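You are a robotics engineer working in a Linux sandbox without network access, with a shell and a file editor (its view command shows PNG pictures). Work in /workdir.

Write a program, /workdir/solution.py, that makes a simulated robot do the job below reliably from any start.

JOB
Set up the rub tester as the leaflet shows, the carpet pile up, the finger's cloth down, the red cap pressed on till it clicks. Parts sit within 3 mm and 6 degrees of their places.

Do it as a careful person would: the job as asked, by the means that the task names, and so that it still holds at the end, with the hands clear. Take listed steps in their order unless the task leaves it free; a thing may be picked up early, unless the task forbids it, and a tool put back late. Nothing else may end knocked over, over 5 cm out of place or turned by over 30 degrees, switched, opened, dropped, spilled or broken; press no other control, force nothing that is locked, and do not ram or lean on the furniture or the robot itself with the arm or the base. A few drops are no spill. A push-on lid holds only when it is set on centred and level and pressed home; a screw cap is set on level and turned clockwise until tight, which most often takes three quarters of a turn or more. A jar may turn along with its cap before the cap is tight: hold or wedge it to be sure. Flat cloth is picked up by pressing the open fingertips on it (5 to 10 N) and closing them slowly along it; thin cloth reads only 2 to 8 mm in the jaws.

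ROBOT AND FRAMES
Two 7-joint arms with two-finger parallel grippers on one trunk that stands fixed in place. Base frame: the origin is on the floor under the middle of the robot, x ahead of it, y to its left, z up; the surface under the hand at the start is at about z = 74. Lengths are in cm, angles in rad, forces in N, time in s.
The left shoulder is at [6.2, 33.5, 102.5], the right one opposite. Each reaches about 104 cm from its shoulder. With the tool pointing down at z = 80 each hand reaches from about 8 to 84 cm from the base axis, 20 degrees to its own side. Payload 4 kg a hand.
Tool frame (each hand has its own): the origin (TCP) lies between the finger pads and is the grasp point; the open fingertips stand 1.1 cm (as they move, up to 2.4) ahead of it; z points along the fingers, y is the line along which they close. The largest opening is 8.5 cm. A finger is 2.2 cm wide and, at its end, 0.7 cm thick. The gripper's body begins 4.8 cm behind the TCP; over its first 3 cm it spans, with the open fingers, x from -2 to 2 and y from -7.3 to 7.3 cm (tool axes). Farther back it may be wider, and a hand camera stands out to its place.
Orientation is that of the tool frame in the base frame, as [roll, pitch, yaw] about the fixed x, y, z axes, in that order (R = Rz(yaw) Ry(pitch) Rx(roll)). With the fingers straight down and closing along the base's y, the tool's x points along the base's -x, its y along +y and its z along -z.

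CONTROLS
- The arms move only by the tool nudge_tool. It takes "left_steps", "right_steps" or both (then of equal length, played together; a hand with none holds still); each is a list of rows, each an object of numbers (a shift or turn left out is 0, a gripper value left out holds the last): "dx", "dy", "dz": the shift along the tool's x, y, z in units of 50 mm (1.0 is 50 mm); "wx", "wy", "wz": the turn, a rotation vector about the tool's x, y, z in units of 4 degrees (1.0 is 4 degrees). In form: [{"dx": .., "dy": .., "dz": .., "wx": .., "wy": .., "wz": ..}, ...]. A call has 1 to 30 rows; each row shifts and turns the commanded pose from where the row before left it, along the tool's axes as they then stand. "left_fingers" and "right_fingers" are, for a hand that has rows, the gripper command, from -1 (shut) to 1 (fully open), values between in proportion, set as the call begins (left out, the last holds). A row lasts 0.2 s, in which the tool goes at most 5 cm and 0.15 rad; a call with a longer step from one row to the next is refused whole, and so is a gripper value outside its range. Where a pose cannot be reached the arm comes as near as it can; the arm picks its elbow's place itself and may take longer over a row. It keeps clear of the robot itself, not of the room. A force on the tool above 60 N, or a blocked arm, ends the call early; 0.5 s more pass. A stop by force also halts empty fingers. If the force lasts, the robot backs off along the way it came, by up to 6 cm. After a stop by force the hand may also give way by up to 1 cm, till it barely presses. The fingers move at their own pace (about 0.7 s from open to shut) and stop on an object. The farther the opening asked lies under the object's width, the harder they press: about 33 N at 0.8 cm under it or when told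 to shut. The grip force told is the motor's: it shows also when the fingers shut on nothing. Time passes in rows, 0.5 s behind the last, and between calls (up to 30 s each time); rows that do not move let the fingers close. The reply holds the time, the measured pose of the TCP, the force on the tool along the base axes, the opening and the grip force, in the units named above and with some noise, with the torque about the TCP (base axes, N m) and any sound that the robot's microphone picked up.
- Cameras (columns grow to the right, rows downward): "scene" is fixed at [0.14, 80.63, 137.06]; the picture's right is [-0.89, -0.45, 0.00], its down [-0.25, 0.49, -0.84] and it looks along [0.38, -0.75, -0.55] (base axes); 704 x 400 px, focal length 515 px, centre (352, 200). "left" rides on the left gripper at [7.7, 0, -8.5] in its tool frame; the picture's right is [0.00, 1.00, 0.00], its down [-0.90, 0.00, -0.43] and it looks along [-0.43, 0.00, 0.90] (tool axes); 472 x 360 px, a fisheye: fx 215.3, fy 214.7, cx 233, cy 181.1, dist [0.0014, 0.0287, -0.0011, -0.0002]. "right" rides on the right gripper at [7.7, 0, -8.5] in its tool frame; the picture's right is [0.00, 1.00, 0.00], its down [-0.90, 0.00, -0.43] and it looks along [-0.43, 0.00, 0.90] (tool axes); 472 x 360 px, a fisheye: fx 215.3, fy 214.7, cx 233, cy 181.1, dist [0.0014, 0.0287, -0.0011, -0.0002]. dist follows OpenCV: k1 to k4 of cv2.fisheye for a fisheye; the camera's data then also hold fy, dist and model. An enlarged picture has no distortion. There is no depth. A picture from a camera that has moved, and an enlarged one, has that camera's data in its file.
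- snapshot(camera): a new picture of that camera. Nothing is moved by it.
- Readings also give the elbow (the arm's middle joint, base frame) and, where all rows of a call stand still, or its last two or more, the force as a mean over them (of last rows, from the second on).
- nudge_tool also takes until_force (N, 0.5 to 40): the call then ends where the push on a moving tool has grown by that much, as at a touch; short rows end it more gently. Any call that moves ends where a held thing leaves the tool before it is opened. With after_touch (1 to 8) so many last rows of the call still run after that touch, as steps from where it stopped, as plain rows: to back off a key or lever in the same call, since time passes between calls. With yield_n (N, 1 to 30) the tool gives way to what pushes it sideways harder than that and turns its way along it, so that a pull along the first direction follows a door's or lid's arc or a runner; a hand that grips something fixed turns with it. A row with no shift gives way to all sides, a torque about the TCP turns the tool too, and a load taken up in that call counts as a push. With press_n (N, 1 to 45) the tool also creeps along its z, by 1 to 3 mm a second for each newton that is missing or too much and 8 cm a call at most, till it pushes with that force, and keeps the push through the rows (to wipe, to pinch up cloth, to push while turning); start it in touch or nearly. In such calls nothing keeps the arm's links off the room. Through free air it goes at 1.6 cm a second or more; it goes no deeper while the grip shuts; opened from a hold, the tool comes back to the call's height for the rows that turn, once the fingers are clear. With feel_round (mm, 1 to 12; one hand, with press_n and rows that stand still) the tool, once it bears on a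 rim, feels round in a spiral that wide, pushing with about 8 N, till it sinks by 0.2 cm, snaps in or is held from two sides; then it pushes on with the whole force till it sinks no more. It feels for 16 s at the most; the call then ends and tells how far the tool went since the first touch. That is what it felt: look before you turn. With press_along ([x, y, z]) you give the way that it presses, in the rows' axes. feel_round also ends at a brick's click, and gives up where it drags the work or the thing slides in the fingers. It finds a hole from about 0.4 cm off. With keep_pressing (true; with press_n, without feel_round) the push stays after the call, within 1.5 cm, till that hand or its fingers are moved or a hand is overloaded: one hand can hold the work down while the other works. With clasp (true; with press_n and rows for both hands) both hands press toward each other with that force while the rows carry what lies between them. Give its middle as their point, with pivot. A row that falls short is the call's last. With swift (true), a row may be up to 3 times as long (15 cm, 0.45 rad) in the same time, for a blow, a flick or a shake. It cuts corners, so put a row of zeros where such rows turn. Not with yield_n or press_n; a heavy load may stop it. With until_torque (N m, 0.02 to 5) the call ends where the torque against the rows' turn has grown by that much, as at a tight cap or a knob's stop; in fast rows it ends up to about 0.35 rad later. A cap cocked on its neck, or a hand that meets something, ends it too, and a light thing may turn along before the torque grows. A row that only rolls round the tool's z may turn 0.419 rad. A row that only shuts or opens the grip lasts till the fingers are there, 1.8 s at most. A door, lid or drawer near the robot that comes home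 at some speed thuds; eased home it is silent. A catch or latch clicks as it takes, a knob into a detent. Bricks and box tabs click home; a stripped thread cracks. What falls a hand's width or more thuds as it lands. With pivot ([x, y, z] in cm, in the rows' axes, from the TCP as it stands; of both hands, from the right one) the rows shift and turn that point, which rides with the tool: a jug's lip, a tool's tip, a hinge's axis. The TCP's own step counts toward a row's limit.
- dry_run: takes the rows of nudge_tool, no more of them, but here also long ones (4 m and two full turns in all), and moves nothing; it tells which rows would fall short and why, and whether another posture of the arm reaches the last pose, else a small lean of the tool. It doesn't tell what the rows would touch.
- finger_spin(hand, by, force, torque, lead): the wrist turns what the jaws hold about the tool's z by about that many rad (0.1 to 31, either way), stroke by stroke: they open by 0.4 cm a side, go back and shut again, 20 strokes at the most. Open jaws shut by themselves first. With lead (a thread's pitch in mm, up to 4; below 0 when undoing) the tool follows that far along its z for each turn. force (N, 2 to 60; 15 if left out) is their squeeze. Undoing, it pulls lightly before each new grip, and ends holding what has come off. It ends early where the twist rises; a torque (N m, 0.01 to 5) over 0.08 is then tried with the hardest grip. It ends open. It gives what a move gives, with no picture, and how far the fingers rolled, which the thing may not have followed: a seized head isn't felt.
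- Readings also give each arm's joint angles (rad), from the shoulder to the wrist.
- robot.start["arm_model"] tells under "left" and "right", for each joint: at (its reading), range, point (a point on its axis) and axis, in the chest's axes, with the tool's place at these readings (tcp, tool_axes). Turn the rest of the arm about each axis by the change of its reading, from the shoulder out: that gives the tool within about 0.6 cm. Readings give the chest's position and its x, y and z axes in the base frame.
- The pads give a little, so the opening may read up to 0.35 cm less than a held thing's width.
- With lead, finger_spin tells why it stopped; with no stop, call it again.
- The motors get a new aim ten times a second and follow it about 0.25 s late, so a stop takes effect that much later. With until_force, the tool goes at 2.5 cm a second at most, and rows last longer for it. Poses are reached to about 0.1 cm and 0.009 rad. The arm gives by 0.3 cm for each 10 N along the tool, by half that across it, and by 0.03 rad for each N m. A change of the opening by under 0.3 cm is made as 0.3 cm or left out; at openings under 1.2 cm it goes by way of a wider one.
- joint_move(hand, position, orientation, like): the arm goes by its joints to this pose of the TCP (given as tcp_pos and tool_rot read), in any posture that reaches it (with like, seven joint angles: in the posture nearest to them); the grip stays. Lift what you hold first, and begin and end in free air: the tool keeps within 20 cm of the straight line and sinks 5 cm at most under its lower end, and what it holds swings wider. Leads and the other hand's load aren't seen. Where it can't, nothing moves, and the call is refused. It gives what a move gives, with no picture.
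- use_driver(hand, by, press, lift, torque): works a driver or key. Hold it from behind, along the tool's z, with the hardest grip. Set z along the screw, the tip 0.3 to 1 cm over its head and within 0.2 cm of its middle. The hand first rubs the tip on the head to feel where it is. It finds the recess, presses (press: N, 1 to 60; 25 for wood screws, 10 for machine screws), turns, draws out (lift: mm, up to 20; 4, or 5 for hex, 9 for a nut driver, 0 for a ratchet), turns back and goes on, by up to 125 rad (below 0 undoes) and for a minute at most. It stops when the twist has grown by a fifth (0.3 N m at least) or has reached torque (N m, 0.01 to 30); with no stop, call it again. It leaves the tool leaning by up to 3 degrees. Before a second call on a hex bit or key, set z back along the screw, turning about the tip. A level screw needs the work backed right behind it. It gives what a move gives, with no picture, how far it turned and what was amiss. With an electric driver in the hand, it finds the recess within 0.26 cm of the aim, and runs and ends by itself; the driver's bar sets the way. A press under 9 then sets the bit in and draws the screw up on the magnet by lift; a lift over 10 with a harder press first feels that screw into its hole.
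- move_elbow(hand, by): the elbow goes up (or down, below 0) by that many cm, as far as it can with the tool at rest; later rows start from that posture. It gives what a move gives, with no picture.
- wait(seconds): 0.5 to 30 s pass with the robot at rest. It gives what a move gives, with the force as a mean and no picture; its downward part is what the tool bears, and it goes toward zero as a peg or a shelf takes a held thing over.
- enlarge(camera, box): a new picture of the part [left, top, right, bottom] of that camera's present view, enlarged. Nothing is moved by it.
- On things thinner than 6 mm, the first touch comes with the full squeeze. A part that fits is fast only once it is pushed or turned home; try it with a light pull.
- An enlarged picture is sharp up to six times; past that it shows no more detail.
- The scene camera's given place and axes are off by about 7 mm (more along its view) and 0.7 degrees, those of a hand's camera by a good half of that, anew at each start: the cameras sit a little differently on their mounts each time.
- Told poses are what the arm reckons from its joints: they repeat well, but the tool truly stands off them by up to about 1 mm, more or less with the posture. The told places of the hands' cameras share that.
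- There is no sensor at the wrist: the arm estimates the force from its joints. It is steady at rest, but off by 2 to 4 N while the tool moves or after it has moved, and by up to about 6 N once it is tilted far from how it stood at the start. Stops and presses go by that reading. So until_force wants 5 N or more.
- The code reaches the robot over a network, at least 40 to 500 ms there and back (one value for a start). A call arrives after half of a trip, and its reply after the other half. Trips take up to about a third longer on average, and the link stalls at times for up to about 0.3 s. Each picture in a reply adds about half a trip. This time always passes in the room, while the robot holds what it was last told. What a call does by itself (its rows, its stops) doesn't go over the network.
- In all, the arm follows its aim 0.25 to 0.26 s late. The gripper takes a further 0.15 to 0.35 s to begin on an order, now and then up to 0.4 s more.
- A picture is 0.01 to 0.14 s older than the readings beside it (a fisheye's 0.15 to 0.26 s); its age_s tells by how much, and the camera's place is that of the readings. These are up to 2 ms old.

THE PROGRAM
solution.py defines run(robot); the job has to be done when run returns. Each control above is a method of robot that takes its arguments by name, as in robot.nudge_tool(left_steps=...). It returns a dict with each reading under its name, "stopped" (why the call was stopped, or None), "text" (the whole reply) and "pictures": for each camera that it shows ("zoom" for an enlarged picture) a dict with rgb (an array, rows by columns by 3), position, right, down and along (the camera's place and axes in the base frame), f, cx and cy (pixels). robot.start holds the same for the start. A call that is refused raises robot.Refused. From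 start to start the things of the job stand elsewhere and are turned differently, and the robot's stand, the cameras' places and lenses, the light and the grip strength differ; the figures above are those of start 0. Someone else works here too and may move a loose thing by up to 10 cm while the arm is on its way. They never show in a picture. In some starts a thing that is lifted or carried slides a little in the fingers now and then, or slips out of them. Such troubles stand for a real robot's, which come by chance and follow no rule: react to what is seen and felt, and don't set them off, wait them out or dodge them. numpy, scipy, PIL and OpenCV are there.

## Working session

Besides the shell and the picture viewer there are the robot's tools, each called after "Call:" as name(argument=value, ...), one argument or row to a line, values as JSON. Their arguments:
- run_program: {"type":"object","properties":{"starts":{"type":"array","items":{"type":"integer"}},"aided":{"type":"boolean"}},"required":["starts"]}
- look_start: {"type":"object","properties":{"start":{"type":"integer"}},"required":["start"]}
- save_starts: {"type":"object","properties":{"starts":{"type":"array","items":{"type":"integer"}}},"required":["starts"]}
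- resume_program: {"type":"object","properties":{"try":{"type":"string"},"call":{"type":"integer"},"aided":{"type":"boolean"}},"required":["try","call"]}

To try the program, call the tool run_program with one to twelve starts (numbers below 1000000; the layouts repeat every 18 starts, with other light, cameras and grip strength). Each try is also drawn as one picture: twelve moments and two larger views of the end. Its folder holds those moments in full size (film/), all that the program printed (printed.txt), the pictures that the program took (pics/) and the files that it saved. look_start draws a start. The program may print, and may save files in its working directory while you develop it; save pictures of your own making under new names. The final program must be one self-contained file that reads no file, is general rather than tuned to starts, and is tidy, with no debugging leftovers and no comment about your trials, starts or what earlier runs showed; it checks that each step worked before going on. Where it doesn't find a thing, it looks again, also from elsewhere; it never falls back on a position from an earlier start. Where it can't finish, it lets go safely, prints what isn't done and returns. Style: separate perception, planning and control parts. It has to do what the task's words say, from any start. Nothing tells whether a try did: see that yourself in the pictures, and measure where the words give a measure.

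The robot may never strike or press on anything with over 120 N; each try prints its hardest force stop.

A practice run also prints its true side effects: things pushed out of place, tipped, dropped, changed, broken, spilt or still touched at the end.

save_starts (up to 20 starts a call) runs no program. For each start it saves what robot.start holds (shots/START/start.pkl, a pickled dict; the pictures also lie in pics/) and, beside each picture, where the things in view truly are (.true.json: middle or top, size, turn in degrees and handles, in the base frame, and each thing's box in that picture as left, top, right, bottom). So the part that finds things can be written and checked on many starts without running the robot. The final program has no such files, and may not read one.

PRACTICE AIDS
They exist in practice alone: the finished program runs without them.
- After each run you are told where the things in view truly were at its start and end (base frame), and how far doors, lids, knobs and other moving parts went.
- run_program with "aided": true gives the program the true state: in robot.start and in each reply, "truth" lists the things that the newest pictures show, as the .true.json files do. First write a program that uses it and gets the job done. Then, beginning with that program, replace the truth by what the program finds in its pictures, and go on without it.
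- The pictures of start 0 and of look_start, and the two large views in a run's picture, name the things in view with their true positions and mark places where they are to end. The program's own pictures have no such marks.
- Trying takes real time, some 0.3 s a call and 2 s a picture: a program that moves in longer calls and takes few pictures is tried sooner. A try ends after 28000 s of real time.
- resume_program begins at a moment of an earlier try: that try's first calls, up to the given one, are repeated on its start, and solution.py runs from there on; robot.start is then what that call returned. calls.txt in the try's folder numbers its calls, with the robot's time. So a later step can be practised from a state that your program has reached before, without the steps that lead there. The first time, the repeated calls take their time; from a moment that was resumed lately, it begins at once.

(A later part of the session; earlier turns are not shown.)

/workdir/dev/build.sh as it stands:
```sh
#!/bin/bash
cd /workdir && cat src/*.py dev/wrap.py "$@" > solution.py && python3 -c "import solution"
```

```bash
cd /workdir && sed -n 1,400p src/c_perception.py
```

```text
# ======================================================================================
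# Perception
# ======================================================================================

# Tests on log(red / green), log(blue / green) and log(green), each less the bench's own.
COLOURS = dict(
    teal=lambda red, blue, light: (red < -0.2) & (blue > 0) & (blue < 0.4),
    purple=lambda red, blue, light: (red > -0.05) & (blue > 0.3) & (light < -0.4),
    tan=lambda red, blue, light: (abs(red - 0.07) < 0.06) & (abs(blue + 0.15) < 0.09),
    grey=lambda red, blue, light: (abs(red) < 0.16) & (blue > 0.08) & (light > -0.7),
    black=lambda red, blue, light: (abs(red) < 0.2) & (abs(blue) < 0.3) & (light < -0.75),
    yellow=lambda red, blue, light: blue < -0.5,
    red=lambda red, blue, light: red > 0.45,
    blue=lambda red, blue, light: (red < -0.15) & (blue > 0.42))
FAR = 200.0  # the depth of a pixel that shows nothing known


class Lens:
    """Maps points in a camera's frame to pixels."""

    def __init__(self, data):
        self.focal = np.array([data["f"], data.get("fy", data["f"])])
        self.centre = np.array([data["cx"], data["cy"]])
        self.fisheye = data["dist"] if data.get("model") == "fisheye" else None
        self.size = np.array(data["rgb"].shape[1::-1])

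    def pixels(self, points):
        flat, depth = points[..., :2], points[..., 2:]
        if self.fisheye is None:
            return self.centre + self.focal * flat / np.maximum(depth, 1e-3)
        reach = np.linalg.norm(flat, axis=-1, keepdims=True) + 1e-9
        angle = np.arctan2(reach, depth)
        bent = angle * np.polyval(np.r_[self.fisheye[::-1], 1], angle ** 2)
        return self.centre + self.focal * flat * bent / reach

    def rays(self, pixels):
        flat = (pixels - self.centre) / self.focal
        if self.fisheye is None:
            return unit(np.c_[flat, np.ones(len(flat))])
        angle = bent = np.linalg.norm(flat, axis=1, keepdims=True)
        for _ in range(3):
            angle = bent / np.polyval(np.r_[self.fisheye[::-1], 1], angle ** 2)
        return np.c_[unit(flat) * np.sin(angle), np.cos(angle)]

    def holds(self, pixels):
        inside = ((pixels > 4) & (pixels < self.size - 4)).all(axis=-1)
        if self.fisheye is not None:
            inside &= np.linalg.norm(pixels - self.centre, axis=-1) < 0.47 * self.size[0]
        return inside


class Camera:
    """A hand's camera: its wide lens, its mount on the tool, and how it sees the bench."""

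    def __init__(self, data, tool):
        axes = np.stack([data["right"], data["down"], data["along"]], axis=1)
        self.mount = inverse(tool) @ pose(data["position"], Rotation.from_matrix(axes).as_rotvec())
        self.lens = Lens(data)
        self.bench_tint = None

    def boxes(self, tool, points, longest=250):
        """The boxes of the wide view that have to be enlarged to show these points."""
        pixels = self.lens.pixels(apply(inverse(tool @ self.mount), points))
        pixels = pixels[self.lens.holds(pixels)]
        if not len(pixels):
            return []
        low, high = pixels.min(axis=0), pixels.max(axis=0) + 1
        sides = (high - low) / np.ceil((high - low) / longest)
        half = max(55, sides.max() / 2 + 8)
        middles = np.clip(grid(*map(span, low, high, sides)), half, self.lens.size - half)
        return [[int(edge) for edge in np.r_[m - half, m + half]] for m in middles.reshape(-1, 2)]


def sample(image, pixels):
    """The image's values at pixels."""
    flat = (pixels - 0.5).astype(np.float32).reshape(-1, 2)
    rows = np.pad(flat, ((0, 256 - len(flat) % 256), (0, 0))).reshape(-1, 256, 2)
    values = cv2.remap(image, rows, None, cv2.INTER_LINEAR, borderMode=cv2.BORDER_REPLICATE)
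    values = values.reshape((-1,) + image.shape[2:])[:len(flat)]
    return values.reshape(pixels.shape[:-1] + image.shape[2:])


def blurred(image, sigma):
    return cv2.GaussianBlur(image.astype(np.float32), (0, 0), sigma)


class Picture:
    """A picture from a hand's camera, with the tool's pose when it was taken."""

    def __init__(self, data, camera, tool, opening):
        self.camera, self.tool, self.lens = camera, tool, Lens(data)
        self.gripper = Body(gripper_shape(round(max(opening, 0), 1)), tool)
        self.rgb = data["rgb"]
        self.depths = {}

    @property
    def frame(self):
        return self.tool @ self.camera.mount

    @property
    def eye(self):
        return self.frame[:3, 3]

    def pixels(self, points):
        return self.lens.pixels(apply(inverse(self.frame), points))

    def shows(self, points, others=()):
        """Which points lie in the picture, behind neither the gripper nor other bodies."""
        seen = self.lens.holds(self.pixels(points))
        for body in (self.gripper, *others):
            seen[seen] = body.meets(self.eye, points[seen], margin=0.08) > 1
        return seen

    def scale_at(self, point):
        """Pixels to the cm at a point."""
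        return self.lens.focal[0] / np.linalg.norm(point - self.eye)

    def depth_of(self, body):
        """For every fourth pixel, how far from the eye it meets a body."""
        if body not in self.depths:
            pixels = grid(*(span(0, side, 4) for side in self.lens.size)).transpose(1, 0, 2)
            outline = self.pixels(body.skin)
            near = ((pixels > outline.min(0) - 8) & (pixels < outline.max(0) + 8)).all(axis=-1)
            ends = apply(self.frame, FAR * self.lens.rays(pixels[near]))
            self.depths[body] = np.full(near.shape, FAR, np.float32)
            self.depths[body][near] = FAR * np.minimum(1, body.meets(self.eye, ends, 0.08))
        return self.depths[body]

    @cached_property
    def tints(self):
        red, green, blue = np.log(blurred(self.rgb, 1.3) + 6).transpose(2, 0, 1)
        return np.dstack([red - green, blue - green, green])

    @cached_property
    def colours(self):
        """The tints less the bench's, whose brightness is taken from this picture."""
        colours = self.tints - self.camera.bench_tint
        bench = (np.abs(colours) < [0.04, 0.06, 0.6]).all(axis=-1)
        if bench.mean() > 0.1:
            colours[..., 2] -= np.median(colours[..., 2][bench])
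        return colours

    def mask(self, colour):
        return COLOURS[colour](*self.colours.transpose(2, 0, 1))

    def coloured(self, colour, points):
        """Which points show in a colour."""
        return COLOURS[colour](*sample(self.colours, self.pixels(points)).T)

    @cached_property
    def levels(self):
        """The picture with its grain, and the tufts of the carpet's pile, smoothed out."""
        levels = blurred(self.rgb, 0.8) + 15
        pile = (blurred(self.mask("purple"), 1.5) > 0.5)[..., None]
        even = blurred(levels * pile, 8) / (blurred(pile, 8)[..., None] + 1e-6)
        share = np.clip(2 * blurred(pile, 1.5) - 1, 0, 1)[..., None]
        return levels + share * (even - levels)

    @cached_property
    def edge_field(self):
        """Edges as vectors at twice the angle of their normal, of a length up to 1."""
        levels = blurred(self.levels, 0.8)
        mean = levels.mean(axis=2, keepdims=True)
        dx, dy = (cv2.Sobel(levels, -1, *order) / (8 * mean) for order in ((1, 0), (0, 1)))
        doubled = np.dstack([(dx * dx - dy * dy).sum(axis=2), (2 * dx * dy).sum(axis=2)])
        return doubled / (np.linalg.norm(doubled, axis=2, keepdims=True) + 0.04 ** 2)


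def learn_bench_tint(pictures, points):
    """Takes the camera's colour cast from points that are mostly bare bench."""
    tints = [sample(p.tints, p.pixels(points[p.shows(points)])) for p in pictures]
    pictures[0].camera.bench_tint = np.median(np.concatenate(tints), axis=0)


# ---- fitting a shape's edges to pictures ----------------------------------------------

@dataclass
class Matches:
    """Edge samples of a shape, and the picture's edges that were found beside them."""
    picture: Picture
    points: np.ndarray
    normals: np.ndarray
    found: np.ndarray
    strength: np.ndarray

    def misses(self, mount, frame):
        """How many pixels each sample lies off its edge, with the shape at this pose."""
        points = apply(inverse(self.picture.tool @ mount) @ frame, self.points)
        return ((self.picture.lens.pixels(points) - self.found) * self.normals).sum(axis=1)


def match_edges(picture, mount, body, others, reach):
    """Looks across each visible edge of the body for the best step in colour."""
    eye = (picture.tool @ mount)[:3, 3]
    points, _, fronts = body.shape.outline(apply(inverse(body.frame), eye))
    keep = fronts == 1
    world = apply(body.frame, points[keep])
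    rounded_from = 1 - body.shape.radii[keep] / np.linalg.norm(world - eye, axis=1)
    keep[keep] = picture.shows(world, others) & (body.meets(eye, world, -0.06) > rounded_from)
    points, tangents = points[keep], body.shape.edges[keep, 1]
    seen_as = inverse(picture.tool @ mount) @ body.frame
    pixels = picture.lens.pixels(apply(seen_as, points))
    along = unit(picture.lens.pixels(apply(seen_as, points + 0.02 * tangents)) - pixels)
    normals = along[:, ::-1] * [-1, 1]
    offsets = np.arange(-reach - 1, reach + 1.25, 0.5)
    spots = (pixels[:, None, None] + offsets[:, None, None] * normals[:, None, None]
             + np.linspace(-3, 3, 5)[:, None] * along[:, None, None])
    profile = sample(picture.levels, spots).mean(axis=2)
    step = np.linalg.norm(profile[:, 2:] - profile[:, :-2], axis=-1)
    before, middle, after, offsets = step[:, :-2], step[:, 1:-1], step[:, 2:], offsets[2:-2]
    peaks = np.where((middle >= before) & (middle > after), middle, 0)
    best = np.argmax(np.sqrt(peaks) * np.exp(-(offsets / reach) ** 2), axis=1)
    each = np.arange(len(best))
    before, middle, after, peak = (a[each, best] for a in (before, middle, after, peaks))
    fine = np.clip(0.25 * (after - before) / (2 * middle - before - after + 1e-9), -0.5, 0.5)
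    found = pixels + (offsets[best] + fine)[:, None] * normals
    contrast = peak / profile[each, best + 2].mean(axis=1)
    return Matches(picture, points, normals, found, np.clip((contrast - 0.015) / 0.04, 0, 1))


def fit(shape, pictures, frames, spread, others=(), reach=8):
    """Fits parameters so that the shape's edges fall on those in the pictures.

    frames(parameters) gives the camera's mount and the shape's pose. The parameters start
    at 0 and are expected within their spread. Returns the two frames, and the share of the
    visible edges that the pictures bear out.
    """
    spread = np.asarray(spread, float)
    values, identity = np.zeros(len(spread)), np.eye(len(spread))

    def misses(trial):
        both = frames(trial * spread)
        return np.concatenate([m.misses(*both) for m in matches])

    for window in np.round(np.r_[np.geomspace(reach, 4, 1 + reach // 3), 4, 4]):
        mount, frame = frames(values * spread)
        matches = [match_edges(p, mount, Body(shape, frame), others, window) for p in pictures]
        if sum(len(m.points) for m in matches) < 15:
            return mount, frame, 0.0
        strength, miss = np.concatenate([m.strength for m in matches]), misses(values)
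        slopes = np.stack([(misses(values + 1e-3 * e) - miss) / 1e-3 if s else 0 * miss
                           for e, s in zip(identity, spread)], axis=1)
        change = np.zeros(len(values))
        for scale in window * np.array([1.0, 0.7, 0.5, 0.4, 0.35]):
            weights = 0.3 * strength / (1 + ((miss + slopes @ change) / scale) ** 2) ** 2
            change = -np.linalg.solve((slopes.T * weights) @ slopes + identity,
                                      (slopes.T * weights) @ miss + values)
        values = values + change
    slack = np.concatenate([np.full(len(m.points), max(2, 0.07 * m.picture.scale_at(frame[:3, 3])))
                            for m in matches])
    return *frames(values * spread), float(np.mean(strength * (np.abs(misses(values)) < slack)))


def moved(shape, frame, change):
    """The frame, shifted and turned about the shape's centre by six numbers in its own axes."""
    return frame @ pose(shape.centre + change[..., :3], change[..., 3:]) @ pose(-shape.centre)


def refine(body, pictures, spread, others=(), reach=6):
    """The body at the nearby pose that fits the pictures best, and the support for it."""
    pictures = [p for p in pictures if p.lens.holds(p.pixels(body.skin)).any()]
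    if not pictures:
        return body, 0.0
    mount = pictures[0].camera.mount
    _, frame, support = fit(body.shape, pictures,
                            lambda change: (mount, moved(body.shape, body.frame, change)),
                            spread, others, reach)
    return Body(body.shape, frame), support


# ---- searching for a shape ------------------------------------------------------------

# Freedoms: along and about which of its own axes a shape may be moved.
UPRIGHT, FREE = np.array([1, 1, 0, 0, 0, 1]), np.ones(6)


class View:
    """What a picture tells about one shape, less what known bodies explain."""

    def __init__(self, picture, shape, others):
        self.picture, self.shape = picture, shape
        size = tuple(picture.lens.size)
        known = [picture.gripper, *others]
        depth = np.min([picture.depth_of(body) for body in known], axis=0)
        self.depth = cv2.resize(depth, size, interpolation=cv2.INTER_NEAREST)
        masks = picture.mask(shape.colour), picture.mask("grey")
        if shape is CARPET.shape:
            masks[OWN][blurred(picture.mask("tan"), 3) > 0.6] = True
        fresh = np.ones(size[::-1], np.uint8)
        for body in others:
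            if body.shape.colour == shape.colour:
                masks[OWN][cv2.resize(picture.depth_of(body), size) < FAR - 1] = False
            points, _, fronts = body.shape.outline(apply(inverse(body.frame), picture.eye))
            keep = (fronts == 1) & self.sees(apply(body.frame, points), slack=0.6)[1]
            tangents = body.shape.edges[:, 1]
            ends = [apply(body.frame, points + 0.15 * side * tangents) for side in BOTH]
            strokes = picture.pixels(np.stack(ends, axis=1)[keep].reshape(-1, 3)).reshape(-1, 2, 2)
            cv2.polylines(fresh, strokes.astype(np.int32), False, 0, 3)
        self.edges = picture.edge_field * fresh[..., None]
        self.gaps = np.dstack([cv2.distanceTransform((~mask).astype(np.uint8), cv2.DIST_L2, 3)
                               for mask in masks])
        self.layers = {}

    def sees(self, points, slack=0.3):
        """The pixels of points, and whether nothing known hides them."""
        pixels = self.picture.pixels(points)
        far = np.linalg.norm(points - self.picture.eye, axis=-1)
        return pixels, self.picture.lens.holds(pixels) & (far < sample(self.depth, pixels) + slack)

    def score(self, frames, slack):
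        """For each pose: how well edges and colour bear it out, and how much of it shows."""
        every = 1 + int(len(self.shape.radii) * min(slack, 0.6) / 60)
        turns, places = frames[:, :3, :3].transpose(0, 2, 1), frames[:, None, :3, 3]
        eyes = ((self.picture.eye - places) @ frames[:, :3, :3])[:, 0]
        points, outward, fronts = self.shape.outline(eyes, every)
        shows = (fronts == 1) | ((fronts == 2) & (self.shape.radii[::every] < 0.1))
        which, edge = np.nonzero(shows)
        points, outward = (points @ turns + places)[shows], (outward @ turns)[shows]
        pixels, seen = self.sees(points)
        which, edge, points, outward, pixels = (
            each[seen] for each in (which, edge, points, outward, pixels))
        out = (self.picture.pixels(points + 0.05 * outward) - pixels) / 0.05
        scale = np.linalg.norm(out, axis=1)
        u, v = unit(out).T
        blur = max(1.0, round(0.6 * slack * np.median(scale))) if len(scale) else 1.0
        if blur not in self.layers:
            self.layers[blur] = blurred(self.edges, blur) * max(1.0, blur / 1.5)
        there = sample(self.layers[blur], pixels)
        edged = np.clip(there[:, 0] * (u * u - v * v) + there[:, 1] * 2 * u * v, -0.3, 1)
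        paints, radii = self.shape.paints[::every][edge], self.shape.radii[::every][edge, None]
        mirrors = ((paints == STEEL) | (self.shape.colour == "grey")) & (radii[:, 0] > 0.1)
        inner, outer = (np.choose(paints, [*sample(self.gaps, pixels + by * out).T, 0])
                        for by in (-0.1 - 0.3 * radii * mirrors[:, None], 0.15 + slack))
        tinted = np.exp(-inner / (slack * scale)) - 0.7 * (outer < 0.5) - 0.3
        tinted = np.where(mirrors, np.maximum(tinted, 0), tinted)
        outlined = fronts[which, edge] == 1
        gains = np.where(outlined, edged - 0.3 + tinted, 0.6 * edged - 0.1)
        sums = [np.bincount(which, weights, len(frames)) for weights in (gains, outlined)]
        return every * self.shape.step * np.array(sums)

    def facing(self, body):
        """The cosine between the body's upright axis and the way to the eye."""
        return unit(self.picture.eye - body.middle) @ body.frame[:3, 2]

    def shows_backing(self, carpet):
        """Votes for the carpet's backing being where this pose has its pile."""
        face = apply(carpet.frame, grid(within(6, 0.5), within(2, 0.5), [0.4]).reshape(-1, 3))
        face = face[self.sees(face)[1]]
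        return self.facing(carpet) * (self.picture.coloured("tan", face).sum()
                                      - self.picture.coloured("purple", face).sum())

    def shows_bore(self, cap):
        """Votes for the cap's dark bore being where this pose has its top."""
        facing = self.facing(cap)
        end = (facing > 0) * cap.shape.size[2] * Z
        pixels, seen = self.sees(apply(cap.frame, end + np.r_[0.2 * around(12), 0.85 * around(12)]))
        if abs(facing) < 0.3 or seen.mean() < 0.8:
            return 0
        centre, rim = np.median(sample(self.picture.rgb, pixels)[:, 0].reshape(2, -1), axis=1)
        return facing ** 3 * (0.7 - centre / max(rim, 1))


class Search:
    """Looks for a shape in some pictures, among other bodies that are known."""

    def __init__(self, shape, pictures, others, bench_z, held=False):
        self.shape, self.pictures, self.others, self.bench_z = shape, pictures, others, bench_z
        self.views = [View(picture, shape, others) for picture in pictures]
        self.walls = [body for body in others if body.shape is LEAFLET]
        self.ground = None if held else Relief(set(others) - set(self.walls), bench_z, margin=0.5)
        self.play = np.repeat([0.045, 0.005 * held], 3)
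        levers = np.linalg.norm(shape.size * (1 - np.eye(3)), axis=1) / 2.5
        self.steps = np.r_[1, 1, 1, 1 / levers] * [1, 1, 1, 1, 1, not shape.is_round]

    def judge(self, frames, slack):
        """For each pose: its score, and the length of its outline that the pictures show."""
        if len(frames) > 700:
            return np.hstack([self.judge(half, slack) for half in np.array_split(frames, 2)])
        skins = apply(frames, self.shape.skin[::5])
        sums = np.zeros((2, len(frames)))
        for view in self.views:
            if view.picture.lens.holds(view.picture.pixels(skins[::7, ::3])).any():
                sums += view.score(frames, slack)
        sums[0] -= 20 * np.maximum(0, self.bench_z - skins[..., 2].min(axis=1) - slack)
        for wall in self.walls:
            sums[0] += 20 * np.minimum(0, wall.distance(skins).min(axis=1) + slack)
        if self.ground:
            sums[0] -= 8 * np.maximum(0, self.ground.height_of(skins) - slack - 0.2)
        return sums

    def score(self, frames, slack):
        return self.judge(frames, slack)[0]

    def best(self, frames, slack, count):
        """The best of these poses, each unlike those before it."""
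        scores = self.score(frames, slack)
        marks = apply(frames, self.shape.landmarks)
        chosen = []
        while len(chosen) < count and scores.max() > -np.inf:
```

```bash
cd /workdir && sed -n 400,760p src/c_perception.py
```

```text
        while len(chosen) < count and scores.max() > -np.inf:
            chosen.append(np.argmax(scores))
            scores[np.abs(marks - marks[chosen[-1]]).max(axis=(1, 2)) < 1.5 * slack] = -np.inf
        return frames[chosen]

    def climb(self, frames, freedom, slack, count, flips=()):
        """Improves poses by random steps that get ever finer, keeping ever fewer of them."""
        while slack > 0.12:
            turned = [moved(self.shape, frames, np.r_[0, 0, 0, np.pi * axis]) for axis in flips]
            frames = self.best(np.concatenate([frames, *turned]), slack, count)
            tries = int(np.clip(15 * freedom.sum() ** 2 / len(frames), 12, 5 * freedom.sum()))
            for _ in range(3):
                changes = RANDOM.normal(size=(len(frames), tries, 6)) * self.steps * freedom
                changes *= slack * np.linspace(0, 1, tries)[:, None]
                trials = moved(self.shape, frames[:, None], changes)
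                scores = self.score(trials.reshape(-1, 4, 4), slack).reshape(len(frames), -1)
                frames = trials[np.arange(len(frames)), scores.argmax(axis=1)]
            slack, count = 0.7 * slack, max(3, count // 2)
        return frames

    def sighting(self, frame, freedom):
        """The pose fitted to the edges near this one."""
        spread = np.clip(0.15 * self.steps * freedom, self.play, np.repeat([0.15, 0.05], 3))
        body, support = refine(Body(self.shape, frame), self.pictures, spread, self.others)
        test = {CARPET.shape: View.shows_backing, CAP.shape: View.shows_bore}.get(self.shape)
        if test and sum(test(view, body) for view in self.views) > 0:
            body = Body(self.shape, moved(self.shape, body.frame, np.r_[0, 0, 0, np.pi * X]))
        return Sighting(body, support, *self.judge(body.frame[None], 0.12)[:, 0])

    def patches(self, room, front):
        """Clumps of the points in a room that have the shape's colour from all sides.

        What is seen against the floor, before the bench's front at this x, doesn't count.
        """
        votes = np.zeros(len(room))
        for view in self.views:
            pixels, seen = view.sees(room)
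            ways = room - view.picture.eye
            seen &= room[:, 0] + ways[:, 0] * (self.bench_z - room[:, 2]) / ways[:, 2] > front
            votes += seen * np.where(sample(view.gaps, pixels)[:, OWN] < 2, 1, -1.5)
        points = room[votes > 0][np.argsort(-votes[votes > 0])]
        radius, patches = 0.6 * np.linalg.norm(self.shape.size), []
        while len(points) and len(patches) < 40:
            near = np.linalg.norm(points - points[0], axis=1) < radius
            near |= np.linalg.norm(points - points[near].mean(axis=0), axis=1) < radius
            patches.append(points[near])
            points = points[~near]
        return patches

    def guesses(self, patch, freedom, count):
        """Random poses, each with the shape's length along two points of a patch."""
        a, b, c = (patch[RANDOM.integers(len(patch), size=count)] for _ in range(3))
        places = (a + b + c + patch.mean(axis=0)) / 4
        ways = unit(b - a + RANDOM.normal(0, 0.2, a.shape))
        angles = np.c_[RANDOM.uniform(-np.pi, np.pi, count), -np.arcsin(ways[:, 2]),
                       np.arctan2(ways[:, 1], ways[:, 0])]
        angles[::2, :2] = np.round(angles[::2, :2] / (np.pi / 2)) * np.pi / 2
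        lying = np.pi / 2 * Y * self.shape.is_round
        if freedom is UPRIGHT:
            angles[:, :2], lying, places[:, 2] = 0, 0 * Y, self.bench_z + self.shape.centre[2]
        frames = pose(places, Rotation.from_euler("xyz", angles).as_rotvec())
        return frames @ pose(turn=lying) @ pose(-self.shape.centre)

    def find(self, room, front, freedom):
        """The best sighting anywhere in a room, or None."""
        flips = [Z] if freedom is UPRIGHT else [X, Y, Z]
        groups = [self.guesses(patch, freedom, 300) for patch in self.patches(room, front)]
        if not groups:
            return None
        groups.sort(key=lambda frames: -self.score(frames, 0.6).max())
        frames = [self.climb(frames, freedom, 0.8, 12, flips) for frames in groups[:6]]
        frames = self.best(np.concatenate(frames), 0.15, 3)
        if freedom is FREE:
            bulk = self.shape.centre + RANDOM.uniform(-0.5, 0.5, (99, 3)) * self.shape.size
            others = self.guesses(apply(frames[0], bulk), freedom, 2000)
            frames = [*frames, *self.climb(others, freedom, 0.6, 70, flips)]
        return max((self.sighting(frame, freedom) for frame in frames), key=lambda s: s.score)

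    def follow(self, body, freedom, slack):
        """The best sighting near where a body is expected, which holds unless it is beaten."""
        changes = RANDOM.normal(size=(200, 6)) * self.steps * freedom * slack
        frames = self.climb(moved(self.shape, body.frame, changes), freedom, slack / 2, 8)
        expected, seen = self.sighting(body.frame, freedom), self.sighting(frames[0], freedom)
        note("   follow", f"{expected.support:.2f} {expected.score:.0f}/{expected.shown:.0f} or {seen.support:.2f} {seen.score:.0f}/{seen.shown:.0f}", seen.body.offset(expected.body))
        return seen if seen.quality > expected.quality + 0.05 else expected


@dataclass
class Sighting:
    """A pose of a shape, and what speaks for it."""
    body: Body
    support: float  # the share of its visible edges that the pictures bear out
    score: float    # the length of edge that speaks for it, less that against it
    shown: float    # the length of its outline that was in view

    @property
    def quality(self):
        """Up to 1 where edges and colour agree with it; 0 where too little was in view."""
        return (self.support + min(1, self.score / self.shown)) / 2 if self.shown > 3 else 0.0


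# ---- the tester, the leaflet, and how the camera sits on its hand ---------------------

def find_tester(pictures, bench_z):
    """The tester and a first correction of the mount, from views of the whole bench; or None."""
    learn_bench_tint(pictures, grid(span(36, 48, 1), span(-10, 40, 1), [bench_z]).reshape(-1, 3))
    room = grid(span(40, 80, 1), span(-15, 50, 1), bench_z + np.array([1.5, BED_Z]))
    sighting = Search(TESTER, pictures, [], bench_z).find(room.reshape(-1, 3), 40, UPRIGHT)
    if sighting is None:
        return None
    mount = pictures[0].camera.mount
    tester, support = fit_mount(sighting.body.on_level(bench_z), pictures, reach=24)
    note("tester", sighting.support, support, tester.frame[:3, 3])
    if support > 0.7:
        return tester
    pictures[0].camera.mount = mount
    return None


def find_leaflet(tester, pictures):
    """The leaflet, as an obstacle. Unless it is made out, it blocks all behind the tester."""
    search = Search(LEAFLET, pictures, [tester], tester.frame[2, 3])
    x, y, yaw = grid(span(-5, 40, 2), span(5, 27, 1.2), within(0.45, 0.09)).reshape(-1, 3).T
    frames = tester.frame @ pose(np.c_[x, y, 0 * x], yaw[:, None] * Z)
    sighting = search.sighting(search.climb(frames, UPRIGHT, 1.2, 16)[0], UPRIGHT)
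    note("leaflet", sighting.support, sighting.score, sighting.shown, apply(sighting.body.frame, 9.4 * Y), np.degrees(yaw_of(sighting.body.frame)))
    if sighting.quality > 0.4:
        return sighting.body
    return Body(LEAFLET, tester.frame @ pose((15, 6, 0)))


def fit_mount(tester, pictures, reach):
    """Corrects the camera's mount, and the tester's pose, from views of the tester."""
    camera = pictures[0].camera
    mount = camera.mount

    def frames(values):
        return mount @ pose(values[:3], values[3:6]), moved(TESTER, tester.frame, values[6:])

    spread = [0.3] * 3 + [0.006] * 3 + [1, 1, 0, 0, 0, 0.03]
    camera.mount, frame, support = fit(TESTER, pictures, frames, spread, reach=reach)
    return Body(TESTER, frame), support


def shift_mount(camera, tool, tester, by):
    """Shifts the camera, as held at this pose of the tool, along with the tester it saw."""
    camera.mount = inverse(tool) @ shifted(tool @ camera.mount, by)
    return tester.shifted(by)


# ---- where everything is --------------------------------------------------------------

class Scene:
    """Where the tester stands, where each part was last seen, and which are fitted."""

    def __init__(self, tester):
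        self.calibrated = tester
        self.bodies = {"tester": tester}
        self.fitted = set()

    @property
    def origin(self):
        return self.bodies["tester"].frame

    @property
    def bench_z(self):
        return self.origin[2, 3]

    @property
    def loose(self):
        return [part for part in PARTS if part.name in self.bodies and part not in self.fitted]

    def others(self, name):
        return [body for other, body in self.bodies.items() if other != name]

    def place_of(self, part):
        """The pose that the leaflet gives a part."""
        return self.origin @ pose((part.seat[0], 0, part.seat[1]))

    def seat_of(self, part):
        """The part as it goes onto its carrier, given the play in the pins."""
        seat = self.place_of(part)
        if part.carrier not in (fitted.name for fitted in self.fitted):
            return Body(part.shape, seat)
        carrier = self.bodies[part.carrier].frame
        if part is ARM:
            pin = apply(carrier, CRANK_PIN * X)
            way = apply(self.origin, POST_X * X) - pin
            seat = pose((*pin[:2], seat[2, 3]), np.arctan2(way[1], way[0]) * Z)
            return Body(part.shape, seat @ pose(-SMALL_HOLE * X))
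        spot = {CAP: SMALL_HOLE * X, FINGER: BIG_HOLE * X, WEIGHT: 7.0 * Z}[part]
        seat[:2, 3] = apply(carrier, spot)[:2]
        return Body(part.shape, seat)

    def is_in_place(self, part):
        """Whether the part was last seen down on its seat, within 3 mm and square to it."""
        if part.name not in self.bodies:
            return False
        frames = inverse(self.place_of(part)) @ likenesses(part, self.bodies[part.name].frame)
        misses = apply(frames, part.shape.landmarks) - part.shape.landmarks
        centred = np.linalg.norm(misses.mean(axis=1)[:, :2], axis=1) < 0.3
        return (centred & (np.abs(misses) < [0.5, 0.5, 0.3]).all(axis=(1, 2))).any()

    def finger_under_weight(self):
        """The finger, if the weight that hides it is up where nothing else holds it; or None."""
        if weight := self.bodies.get(WEIGHT.name):
            miss = weight.middle - apply(self.place_of(WEIGHT), WEIGHT.shape.centre)
            if (np.abs(miss) < [1.5, 1.5, 0.5]).all():
                below = pose((FINGER.seat[1] - WEIGHT.seat[1]) * Z)
                return Body(FINGER.shape, weight.frame @ below)
        return None

    def stands(self, body):
        """Whether a body stands upright on the bench."""
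        return tilt_of(body.frame) < 0.03 and abs(body.bottom - self.bench_z) < 0.3

    def search(self, part, pictures, held=False):
        return Search(part.shape, pictures, self.others(part.name), self.bench_z, held)

    def forget(self, part):
        self.bodies.pop(part.name, None)
        self.fitted.discard(part)

    def keep(self, part, body):
        """Notes where a part is; one that nearly rests on the bench, or lies flat there, does."""
        frames = likenesses(part, body.frame)[::part.likes]
        frame = frames[frames[:, 2, 2].argmax()]
        if part.shape.is_round and abs(frame[2, 2]) < 0.5:
            frame = frame @ pose(turn=np.arctan2(frame[2, 1], frame[2, 0]) * Z)
        body, up = Body(part.shape, frame), frame[2, :3]
        if body.bottom < self.bench_z + 0.3:
            levelling = np.r_[0, 0, 0, np.cross(up.round(), up)]
            flat = Body(part.shape, moved(part.shape, frame, levelling))
            body = (flat if flat.offset(body) < 0.3 else body).on_level(self.bench_z)
        self.bodies[part.name] = body

    def locate(self, part, pictures, room, thorough=True, least=0.4):
        """Searches a room for a part, and tells whether it is found."""
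        search, front = self.search(part, pictures), apply(self.origin, FRONT_Y * Y)[0]
        room = room[self.bodies["leaflet"].distance(room) > 0.6]
        heights = (room[:, 2] - self.bench_z) / part.shape.size[2]
        sightings = [search.find(room[(heights > 0) & (heights < 1)], front, UPRIGHT)]
        if thorough or not sightings[0] or sightings[0].quality < 0.6:
            sightings += [search.sighting(self.seat_of(part).frame, UPRIGHT),
                          search.find(room[heights > 0], front, FREE)]
        note("locate", part.name, *[s and f"{s.support:.2f} {s.score:.0f}/{s.shown:.0f}" for s in sightings])
        rig = Body(RIG, self.origin)
        sightings = [s for s in sightings
                     if s and s.quality > least and rig.distance(s.body.middle) > 0]
        if sightings:
            merits = np.array([s.score * s.support for s in sightings])
            nearly_best = merits >= merits.max() - 0.07 * abs(merits.max())
            self.keep(part, sightings[nearly_best.argmax()].body)
            note("   at", apply(inverse(self.origin), self.bodies[part.name].middle), (inverse(self.origin) @ self.bodies[part.name].frame)[:3, 2])
        return bool(sightings)

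    def locate_anywhere(self, part, pictures, thorough=True, but=()):
        """Searches the whole bench, but for the surroundings of some points."""
        room = grid(span(END_X - 3, RIG_X, 0.5), span(FRONT_Y, 20, 0.5), span(0, 12, 0.6))
        room = apply(self.origin, room.reshape(-1, 3))
        for point in but:
            room = room[np.linalg.norm(room - point, axis=1) > 4]
        return self.locate(part, pictures, room, thorough)

    def locate_near(self, part, pictures, point):
        """Searches around a point, in pictures from close by."""
        room = grid(*[within(part.shape.size.max() / 2 + 2, 0.4)] * 3).reshape(-1, 3)
        return self.locate(part, pictures, point + room, least=0.5)

    def is_gone(self, part, pictures):
        """Whether the pictures show the part's last place, but neither its colour nor its edges."""
        body, others = self.bodies[part.name], self.others(part.name)
        if part is FINGER and self.finger_under_weight():
            return False
        points = body.cover[len(body.skin):] + 0.1 * Z
        coloured = np.concatenate([p.coloured(part.shape.colour, points[p.shows(points, others)])
                                   for p in pictures])
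        _GONE.append(f"{part.name[:3]} {coloured.sum()}/{len(coloured)}/{len(points)} {refine(body, pictures, np.repeat([0.1, 0.0], 3), others)[1]:.2f}")
        return (len(coloured) > 0.25 * len(points) and coloured.mean() < 0.4
                and refine(body, pictures, np.repeat([0.1, 0.0], 3), others)[1] < 0.5)

    def review(self, pictures, thorough):
        """Brings all up to date from views of the whole bench; returns the parts that it sought."""
        self.bodies["leaflet"] = find_leaflet(self.bodies["tester"], pictures)
        plainest_last, sought = (ARM, CAP, WEIGHT, CARPET, FRAME, BLOCK, FINGER), []
        for part in sorted(plainest_last, key=lambda part: part.name in self.bodies):
            if part.name not in self.bodies or self.is_gone(part, pictures):
                sought.append(part)
                self.forget(part)
                self.locate_anywhere(part, pictures, thorough)
            elif part in self.fitted and part in (BLOCK, FINGER):
                self.align(pictures, part.name)
        return sought

    def follow(self, part, pictures):
        """Measures a loose part anew; tells whether it is about where it was."""
        body = self.bodies[part.name]
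        upward = np.abs(body.frame[2, :3]) > 0.9999
        flat = upward.any() and body.bottom < self.bench_z + 0.1
        freedom, slack = (1.0 * np.r_[~upward, upward], 1.0) if flat else (FREE, 0.3)
        least = 0.65 if self.stands(body) else 0.5
        sighting = self.search(part, pictures).follow(body, freedom, slack)
        note("follow", part.name, sighting.support, f"{sighting.score:.0f}/{sighting.shown:.0f}", sighting.body.offset(body))
        if sighting.quality > least:
            self.keep(part, sighting.body)
        return sighting.quality > least

    def follow_held(self, part, grip, pictures):
        """Measures a part that may have slid or turned between the jaws; tells if it is there."""
        freedom, body = np.r_[1 - grip.axis, grip.axis], self.bodies[part.name]
        sighting = self.search(part, pictures, held=True).follow(body, freedom, 1.0)
        note("held", part.name, sighting.support, f"{sighting.score:.0f}/{sighting.shown:.0f}", apply(inverse(body.frame) @ sighting.body.frame, part.shape.centre) - part.shape.centre, turn_of(inverse(body.frame) @ sighting.body.frame))
        if sighting.quality > 0.55:
            self.bodies[part.name] = sighting.body
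        return sighting.quality > 0.55

    def measure(self, name, pictures, spread):
        """Refines the pose of the tester, with all that is on it, or of a fitted part.

        The tester is fixed to the bench, so its fit always starts from its calibrated pose.
        """
        before = self.bodies[name]
        start = self.calibrated if name == "tester" else before
        after, support = refine(start, pictures, spread, self.others(name), reach=5)
        note("  measure", name, support, (inverse(self.origin) @ after.frame)[:3, 3], turn_of(inverse(self.origin) @ after.frame))
        if support > 0.5:
            change = after.frame @ inverse(before.frame)
            riders = [part.name for part in self.fitted] if name == "tester" else []
            for each in [name, *riders]:
                self.bodies[each] = Body(self.bodies[each].shape, change @ self.bodies[each].frame)
        return support > 0.5

    def align(self, pictures, part=None):
        """Measures the tester and a part on it in the same pictures; tells if both show."""
        seen = self.measure("tester", pictures, (0.1, 0.1, 0.03, 0, 0, 0.003))
        return self.measure(part, pictures, (0.1, 0.1, 0.005, 0, 0, 0.03)) if part else seen

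    def confirms(self, part, pictures):
        """Whether a fitted part is still there and, unless others cover it, exactly in place."""
        if part in (CARPET, BLOCK, FINGER):
            return not self.is_gone(part, pictures)
        return (self.measure(part.name, pictures, (0.1, 0.1, 0.1, 0, 0, 0.02))
                and self.is_in_place(part))
```

```bash
cd /workdir && cat src/d_planning.py; dev/build.sh
```

```text
# ======================================================================================
# Planning
# ======================================================================================

DOWN = pose(turn=np.pi * Y)
FULL_OPENING = 8.5
MOST_LEAN, MOST_SLANT = 1.1, 0.75  # of the fingers from plumb, and of their closing from level


def hovering(place, yaw):
    """The tool pointing down at a place; at a yaw of 0 its camera is toward the robot."""
    return pose(place, yaw * Z) @ DOWN


def backward(tool):
    """The steepest way up that keeps what is between the jaws between them."""
    return unit(Z - tool[2, 1] * tool[:3, 1])


def hand_points(opening):
    """Points all over the gripper and the wrist, in the tool frame."""
    return np.r_[gripper_shape(round(opening, 1)).skin[::2], WRIST.skin]


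class Reach:
    """What an arm can reach, and the ways by which it gets there."""

    def __init__(self, shoulder):
        self.shoulder = shoulder

    def bearing(self, tools):
        return np.arctan2(tools[..., 1, 3] - self.shoulder[1], tools[..., 0, 3] - self.shoulder[0])

    def winding(self, tools):
        """The tool's yaw against the arm's bearing, which the last joint has to make up."""
        up = tools @ DOWN
        yaw = np.arctan2(up[..., 1, 0] - up[..., 0, 1], up[..., 0, 0] + up[..., 1, 1])
        return (yaw - self.bearing(tools) - 0.2) % (2 * np.pi)

    def allows(self, tools):
        """Whether the wrist, the bend in it, and the last joint are within their ranges."""
        way = tools[..., :3, 3] - 31 * tools[..., :3, 2] - self.shoulder
        far, winding = np.linalg.norm(way, axis=-1), self.winding(tools)
        droop = np.arccos(np.clip((far ** 2 + 31.4 ** 2 - 42.1 ** 2) / (2 * 31.4 * far), -1, 1))
        slope = (np.arcsin(way[..., 2] / far) - droop)[..., None]
        forearm = np.cos(slope) * unit(way * [1, 1, 0]) + np.sin(slope) * Z
        bend = np.arccos(np.clip((forearm * tools[..., :3, 2]).sum(axis=-1), -1, 1))
        return (28 < far) & (far < 72) & (bend < 1.95) & (0.55 < winding) & (winding < 5.7)

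    def strain(self, tools):
        """The cost of leaning the tool; infinite where it leans too far or is out of reach."""
        lean = np.arccos(np.clip(-tools[..., 2, 2], -1, 1))
        slant = np.arcsin(np.clip(np.abs(tools[..., 2, 1]), 0, 1))
        possible = (lean < MOST_LEAN) & (slant < MOST_SLANT) & self.allows(tools)
        return np.where(possible, 3 * lean ** 2 + lean + 2 * slant, np.inf)

    def line(self, start, goal, step, turn=0.13):
        """Poses along a straight line, turning the way that the wrist's range allows."""
        spin = (self.winding(goal) + self.bearing(goal)
                - self.winding(start) - self.bearing(start))
        lean = turn_of(inverse(start) @ pose(turn=-spin * Z) @ goal)
        way = goal[:3, 3] - start[:3, 3]
        count = int(1 + max(np.linalg.norm(way) / step, (abs(spin) + np.linalg.norm(lean)) / turn))
        shares = np.arange(1, count + 1)[:, None] / count
        poses = pose(turn=shares * spin * Z) @ start @ pose(turn=shares * lean)
        poses[:, :3, 3] = start[:3, 3] + shares * way
        return list(poses)


@dataclass
class Transfer:
    """A way to take a part, and where to set it."""
    part: Part
    grip: Grip
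    start: np.ndarray   # the part's pose
    target: np.ndarray  # the pose it is to have
    grasp: np.ndarray   # the tool's pose in the part's frame
    opening: float      # with which the jaws come down
    seats: bool         # whether the target is the part's seat

    @property
    def stops(self):
        """The poses that the tool has to reach."""
        take, put = self.start @ self.grasp, self.target @ self.grasp
        return [shifted(take, 8 * Z), take, shifted(take, 8 * Z), shifted(put, 6 * Z), put,
                put @ pose(-4 * Z)]


@dataclass
class Slide:
    """A way to slide a part out of a tight spot with the shut fingertips."""
    touch: np.ndarray   # the tool's pose where it begins
    way: np.ndarray
    presses: bool       # whether they press on top of the part, or else push it from behind
    opening = 0.0

    @property
    def stops(self):
        """The poses that the tool has to reach."""
        return [shifted(self.touch, 8 * Z), self.touch, shifted(self.touch, self.way)]


def grasp_at(part, grip, axes, point, frames):
    """The tool's pose at a point, drawn back from whatever the part rests on in these poses.

    Returns the pose and how far it was drawn back; infinity where the pads lose the point.
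    """
    tip = fingertip(grip.width)
    grasp = first = pose(point) @ axes @ pose((0.5 - tip) * Z)
    jaws = grid(1.1 * BOTH, (grip.width / 2 + 0.8) * BOTH, [tip]).reshape(-1, 3)
    for up in (frame[2, :3] for frame in frames):
        lack = (part.shape.skin @ up).min() + 0.17 - (apply(grasp, jaws) @ up).min()
        way = up - (up @ grip.axis) * grip.axis
        grasp = shifted(grasp, max(0, lack) * way / (way @ up))
    across, _, ahead = apply(inverse(grasp), point)
    holds = abs(across) < 1.3 and ahead < tip + (-0.1 if part.shape.is_round else 0.15)
    return grasp, np.linalg.norm(grasp[:3, 3] - first[:3, 3]) if holds else np.inf


class Planner:
    """Plans for one part, or for the empty hand, in the scene as it is now known."""

    def __init__(self, scene, reach, part=None, frame=None):
        """A frame puts the part somewhere else than where it is, to plan ahead from there."""
        self.scene, self.reach, self.part = scene, reach, part
        self.body = part and (scene.bodies[part.name] if frame is None else Body(part.shape, frame))
        self.obstacles = scene.others(part and part.name) + [Body(RIG, scene.origin)]
        self.gaps = {}

    def passage(self, start, goal, points, floor, margin):
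        """A way from over one pose to over another, like a string drawn taut over all between."""
        path = np.array([start, *self.reach.line(start, goal, 2.0)])
        relief = Relief(self.obstacles, floor, margin=2.5)
        needs = path[:, 2, 3] + margin - relief.height_of(apply(path, points))
        needs[[0, -1]] = np.maximum(needs[[0, -1]], path[[0, -1], 2, 3])
        index = np.arange(len(path))
        chords = [np.interp(index, (i, k), (needs[i], needs[k]), left=0, right=0)
                  for i, k in itertools.combinations(index, 2)]
        return list(map(at_height, path, np.max(chords, axis=0)))

    def clearance(self, tool, opening):
        """The least gap between the hand and the obstacles, as it comes down to a pose."""
        key = tool.round(2).tobytes(), opening
        if key not in self.gaps:
            gripper = Body(gripper_shape(round(opening, 1)), tool)
            wrist = Body(WRIST, tool).shifted(-0.5 * Z)
            bodies = gripper, gripper.shifted(3 * backward(tool)), wrist
            sunk = min(gripper.bottom, wrist.bottom) < self.scene.bench_z + 0.1
            self.gaps[key] = 0.0 if sunk else min(body.gap(self.obstacles) for body in bodies)
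        return self.gaps[key]

    def can_put(self, grip, tool):
        """Whether the hand can come down to this pose and open there."""
        return self.reach.strain(tool) < np.inf and self.clearance(tool, grip.width + 0.8) > 0.05

    def opening_for(self, grip, tool):
        """The best opening with which to come down on the part, and its cost."""
        options = [(np.inf, None)]
        for spare, cost in ((2.2, 0.0), (0.9, 0.5)):
            opening = min(grip.width + spare, FULL_OPENING)
            if (gap := self.clearance(tool, opening)) > 0.15:
                options.append((cost + 3 * max(0, 0.9 - gap), opening))
        cost, opening = min(options, key=lambda option: option[0])
        closing = Body(gripper_shape(round(grip.width + 0.6, 1)), tool)
        if opening and closing.gap([self.body]) > 0.1 and closing.gap(self.obstacles) > 0.05:
            return opening, cost
        return None, np.inf

    def options(self, grips, targets, seats):
        """All pairs of a take and a put that the arm can turn to, each after its cost."""
        starts = likenesses(self.part, self.body.frame)
        frames, costs = (np.array(each) for each in zip(*targets))
        pitches = pose(turn=np.radians(np.arange(0, 360, 15))[:, None] * Y)
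        for grip in grips:
            across = pose(turn=np.pi / 2 * np.cross(Y, grip.axis))
            turns = np.concatenate([across @ pose(turn=side * Z) @ pitches for side in (0, np.pi)])
            for point in grip.points:
                takes, puts = (ends[:, None] @ pose(point) @ turns for ends in (starts, frames))
                windings = self.reach.winding(takes)[:, None], self.reach.winding(puts)
                cost = (self.reach.strain(takes)[:, None] + self.reach.strain(puts)
                        + 0.05 * np.abs(windings[0] - windings[1]) - 0.03 * windings[1]
                        + costs[:, None] + 0.4 * np.linalg.norm(point - self.part.shape.centre))
                if seats:
                    cost[:, puts[..., 2, 2] > -0.95] = np.inf
                for i, j, k in np.argwhere(cost < np.inf):
                    yield cost[i, j, k], (grip, turns[k], point, (starts[i], frames[j]))

    def transfers(self, grips, targets, seats, whim):
        """Yields the transfers to these targets that touch nothing, the cheapest first."""
        numbers = itertools.count()
        queue = [(cost + whim * RANDOM.random(), next(numbers), option)
                 for cost, option in (self.options(grips, targets, seats) if targets else ())]
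        heapq.heapify(queue)
        while queue:
            cost, _, option = heapq.heappop(queue)
            if isinstance(option, Transfer):
                yield option
                continue
            grip, *_, (start, target) = option
            grasp, drawn = grasp_at(self.part, *option)
            if drawn == np.inf or not self.reach.allows(start @ grasp):
                continue
            opening, tightness = self.opening_for(grip, start @ grasp)
            if opening and self.can_put(grip, target @ grasp):
                heapq.heappush(queue, (cost + drawn + tightness, next(numbers), Transfer(
                    self.part, grip, start, target, grasp, opening, seats)))

    def to_edge(self, points):
        """How far points are from the bench's front edge or its end."""
        return (apply(inverse(self.scene.origin), points)[..., :2] - [END_X, FRONT_Y]).min(axis=-1)

    def room_around(self, points):
        """How much bare bench there is around each set of points."""
        relief = Relief(self.obstacles, self.scene.bench_z, margin=0)
        return np.minimum(relief.room[relief.cells(points)], self.to_edge(points)).min(axis=-1)

    def rests(self, turns):
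        """Poses on clear bench, with their costs, for these turns from upright."""
        scene, shape, rests = self.scene, self.part.shape, []
        spots = grid(within(26, 2) + 14, within(8, 2) - 17, [0]).reshape(-1, 3)
        costs = 0.03 * np.linalg.norm(spots - [12, -14, 0], axis=1)
        costs += 0.02 * np.linalg.norm(apply(scene.origin, spots) - self.body.middle, axis=1)
        for turn, quarter in itertools.product(turns, range(4)):
            places = scene.origin @ pose(spots, quarter * np.pi / 2 * Z)
            turned = pose(turn=turn) @ pose(-shape.centre)
            outline = np.r_[shape.skin[::7] - shape.centre, apply(turned, shape.skin[::7])]
            room = self.room_around(apply(places, outline))
            totals = costs + 0.6 * np.maximum(0, 6 - room) + np.linalg.norm(turn)
            for index in np.argsort(totals)[[0, 3, 9]]:
                if room[index] > 2:
                    body = Body(shape, places[index] @ turned).on_level(scene.bench_z)
                    rests.append((body.frame, totals[index]))
        return rests

    def ways_upright(self, whim):
        """The transfers that leave the part upright on clear bench."""
        return self.transfers(self.part.grips, self.rests((0 * Z, *self.part.topples)), False, whim)

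    def slide_from(self, tips, way, presses):
        """The first slide from one of these places of the fingertips that touches nothing else."""
        for tip, yaw in itertools.product(tips, (-np.pi / 2, np.pi / 2, np.pi)):
            touch = hovering(tip + fingertip(0) * Z, yaw)
            tools = [shifted(touch, share * way) for share in (0, 0.5, 1, 0.2)]
            if (Body(gripper_shape(0), touch).shifted(0.8 * presses * Z).gap([self.body]) > 0.1
                    and all(self.reach.allows(t) and self.clearance(t, 0) > 0.2 for t in tools)):
                return Slide(touch, way, presses)
        return None

    def push(self, way):
        """A push toward the part's middle, as low down as there is room for."""
        body, ahead = self.body, unit(way)
        offsets = body.cover - body.middle
        in_line = np.abs(offsets @ np.cross(Z, ahead)) < 1
        rear = body.middle + (offsets[in_line] @ ahead).min() * ahead
        heights = np.arange(body.bottom + 0.25, body.cover[in_line, 2].max() - 0.3, 0.4)
        tips = [np.r_[(rear - back * ahead)[:2], z] for z in heights for back in (1.7, 2.7)]
        return self.slide_from(tips, way + 1.5 * ahead, presses=False)

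    def drag(self, way):
        """A drag from the part's top, as near its middle as there is room for."""
        body, top = self.body, Relief([self.body], self.scene.bench_z, margin=0)
        shares = np.c_[RANDOM.uniform(-0.35, 0.35, 30), RANDOM.uniform(-0.4, 0.4, (30, 2))]
        tips = apply(body.frame, body.shape.centre + shares * body.shape.size)
        tips[:, 2] = top.tops[top.cells(tips)]
        tips = sorted(tips[tips[:, 2] > self.scene.bench_z + 0.5],
                      key=lambda tip: np.linalg.norm((tip - body.middle)[:2]))
        return self.slide_from(tips, way, presses=True)

    def slides(self, whim):
        """Yields ways to slide the part toward bare bench without running it into anything."""
        body = self.body
        headings = np.r_[yaw_of(body.frame) + np.arange(16) * np.pi / 8,
                         yaw_of(self.scene.origin) + np.arange(4) * np.pi / 2]
        ways = 6 * pose(turn=headings[:, None] * Z)[:, :3, 0]
        ways = ways[self.to_edge(body.middle + ways) > min(8, self.to_edge(body.middle))]
        least = min(0, body.gap(self.obstacles)) - 0.15
        rooms = self.room_around(body.skin[::7, None] + ways[:, None, None])
        merits = (rooms.clip(max=4).mean(axis=1) - 0.05 * ways @ self.scene.origin[:3, 1]
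                  + whim * RANDOM.random(len(ways)))
        for way in ways[np.argsort(-merits)]:
            gaps = (body.shifted(share * way).gap(self.obstacles) for share in (0.2, 0.5, 1))
            if all(gap > least for gap in gaps) and (slide := self.push(way) or self.drag(way)):
                yield slide

    def moves(self, seats, whim):
        """Yields ways to bring the part on: to its seat, upright, onto a side, or just out.

        The whim is how much chance may add to a cost, so that a failed way isn't repeated.
        """
        part = self.part
        if seats:
            seat = [(self.scene.seat_of(part).frame, 0.0)]
            yield from itertools.islice(self.transfers(part.grips[:1], seat, True, whim), 8)
        yield from itertools.islice(self.ways_upright(whim), 12)
        sides = self.rests(part.sides)
        ahead = [(frame, cost) for frame, cost in sides
                 if any(Planner(self.scene, self.reach, part, frame).ways_upright(0))]
        for rests in (ahead, sides):
            yield from itertools.islice(self.transfers(part.grips, rests, False, whim), 12)
        yield from self.slides(whim)

    def way_out(self):
        """The shortest shift after which nothing is over the part."""
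        for way in np.concatenate([[0 * X]] + [far * around(12) for far in (2, 4, 7)]):
            steps = [share * way + 0.4 * Z for share in (0.3, 0.6, 1)]
            steps += [way + up * Z for up in (1, 2, 3, 4)]
            if all(self.body.shifted(step).gap(self.obstacles) > -0.2 for step in steps):
                return way
        return 0 * X

    def blocker(self):
        """The topmost other part that lies on this one or over its seat, or None."""
        scene, part, blockers = self.scene, self.part, []
        for other in PARTS:
            if other in scene.fitted and PARTS.index(other) < PARTS.index(part):
                continue
            if other is not part and other.name in scene.bodies:
                body = scene.bodies[other.name]
                relief = Relief([body], scene.bench_z - 1, margin=0)
                if any(body.middle[2] > below.middle[2] and relief.height_of(below.cover) < -0.3
                       for below in (self.body, scene.seat_of(part))):
                    blockers.append(other)
        return max(blockers, key=lambda other: scene.bodies[other.name].middle[2], default=None)

    def neighbours(self):
        """The loose parts that leave little room beside this one, the nearest first."""
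        gaps = {other: self.body.gap([self.scene.bodies[other.name]], limit=4.0)
                for other in self.scene.loose if other is not self.part}
        return sorted((other for other in gaps if gaps[other] < 4.0), key=gaps.get)
```

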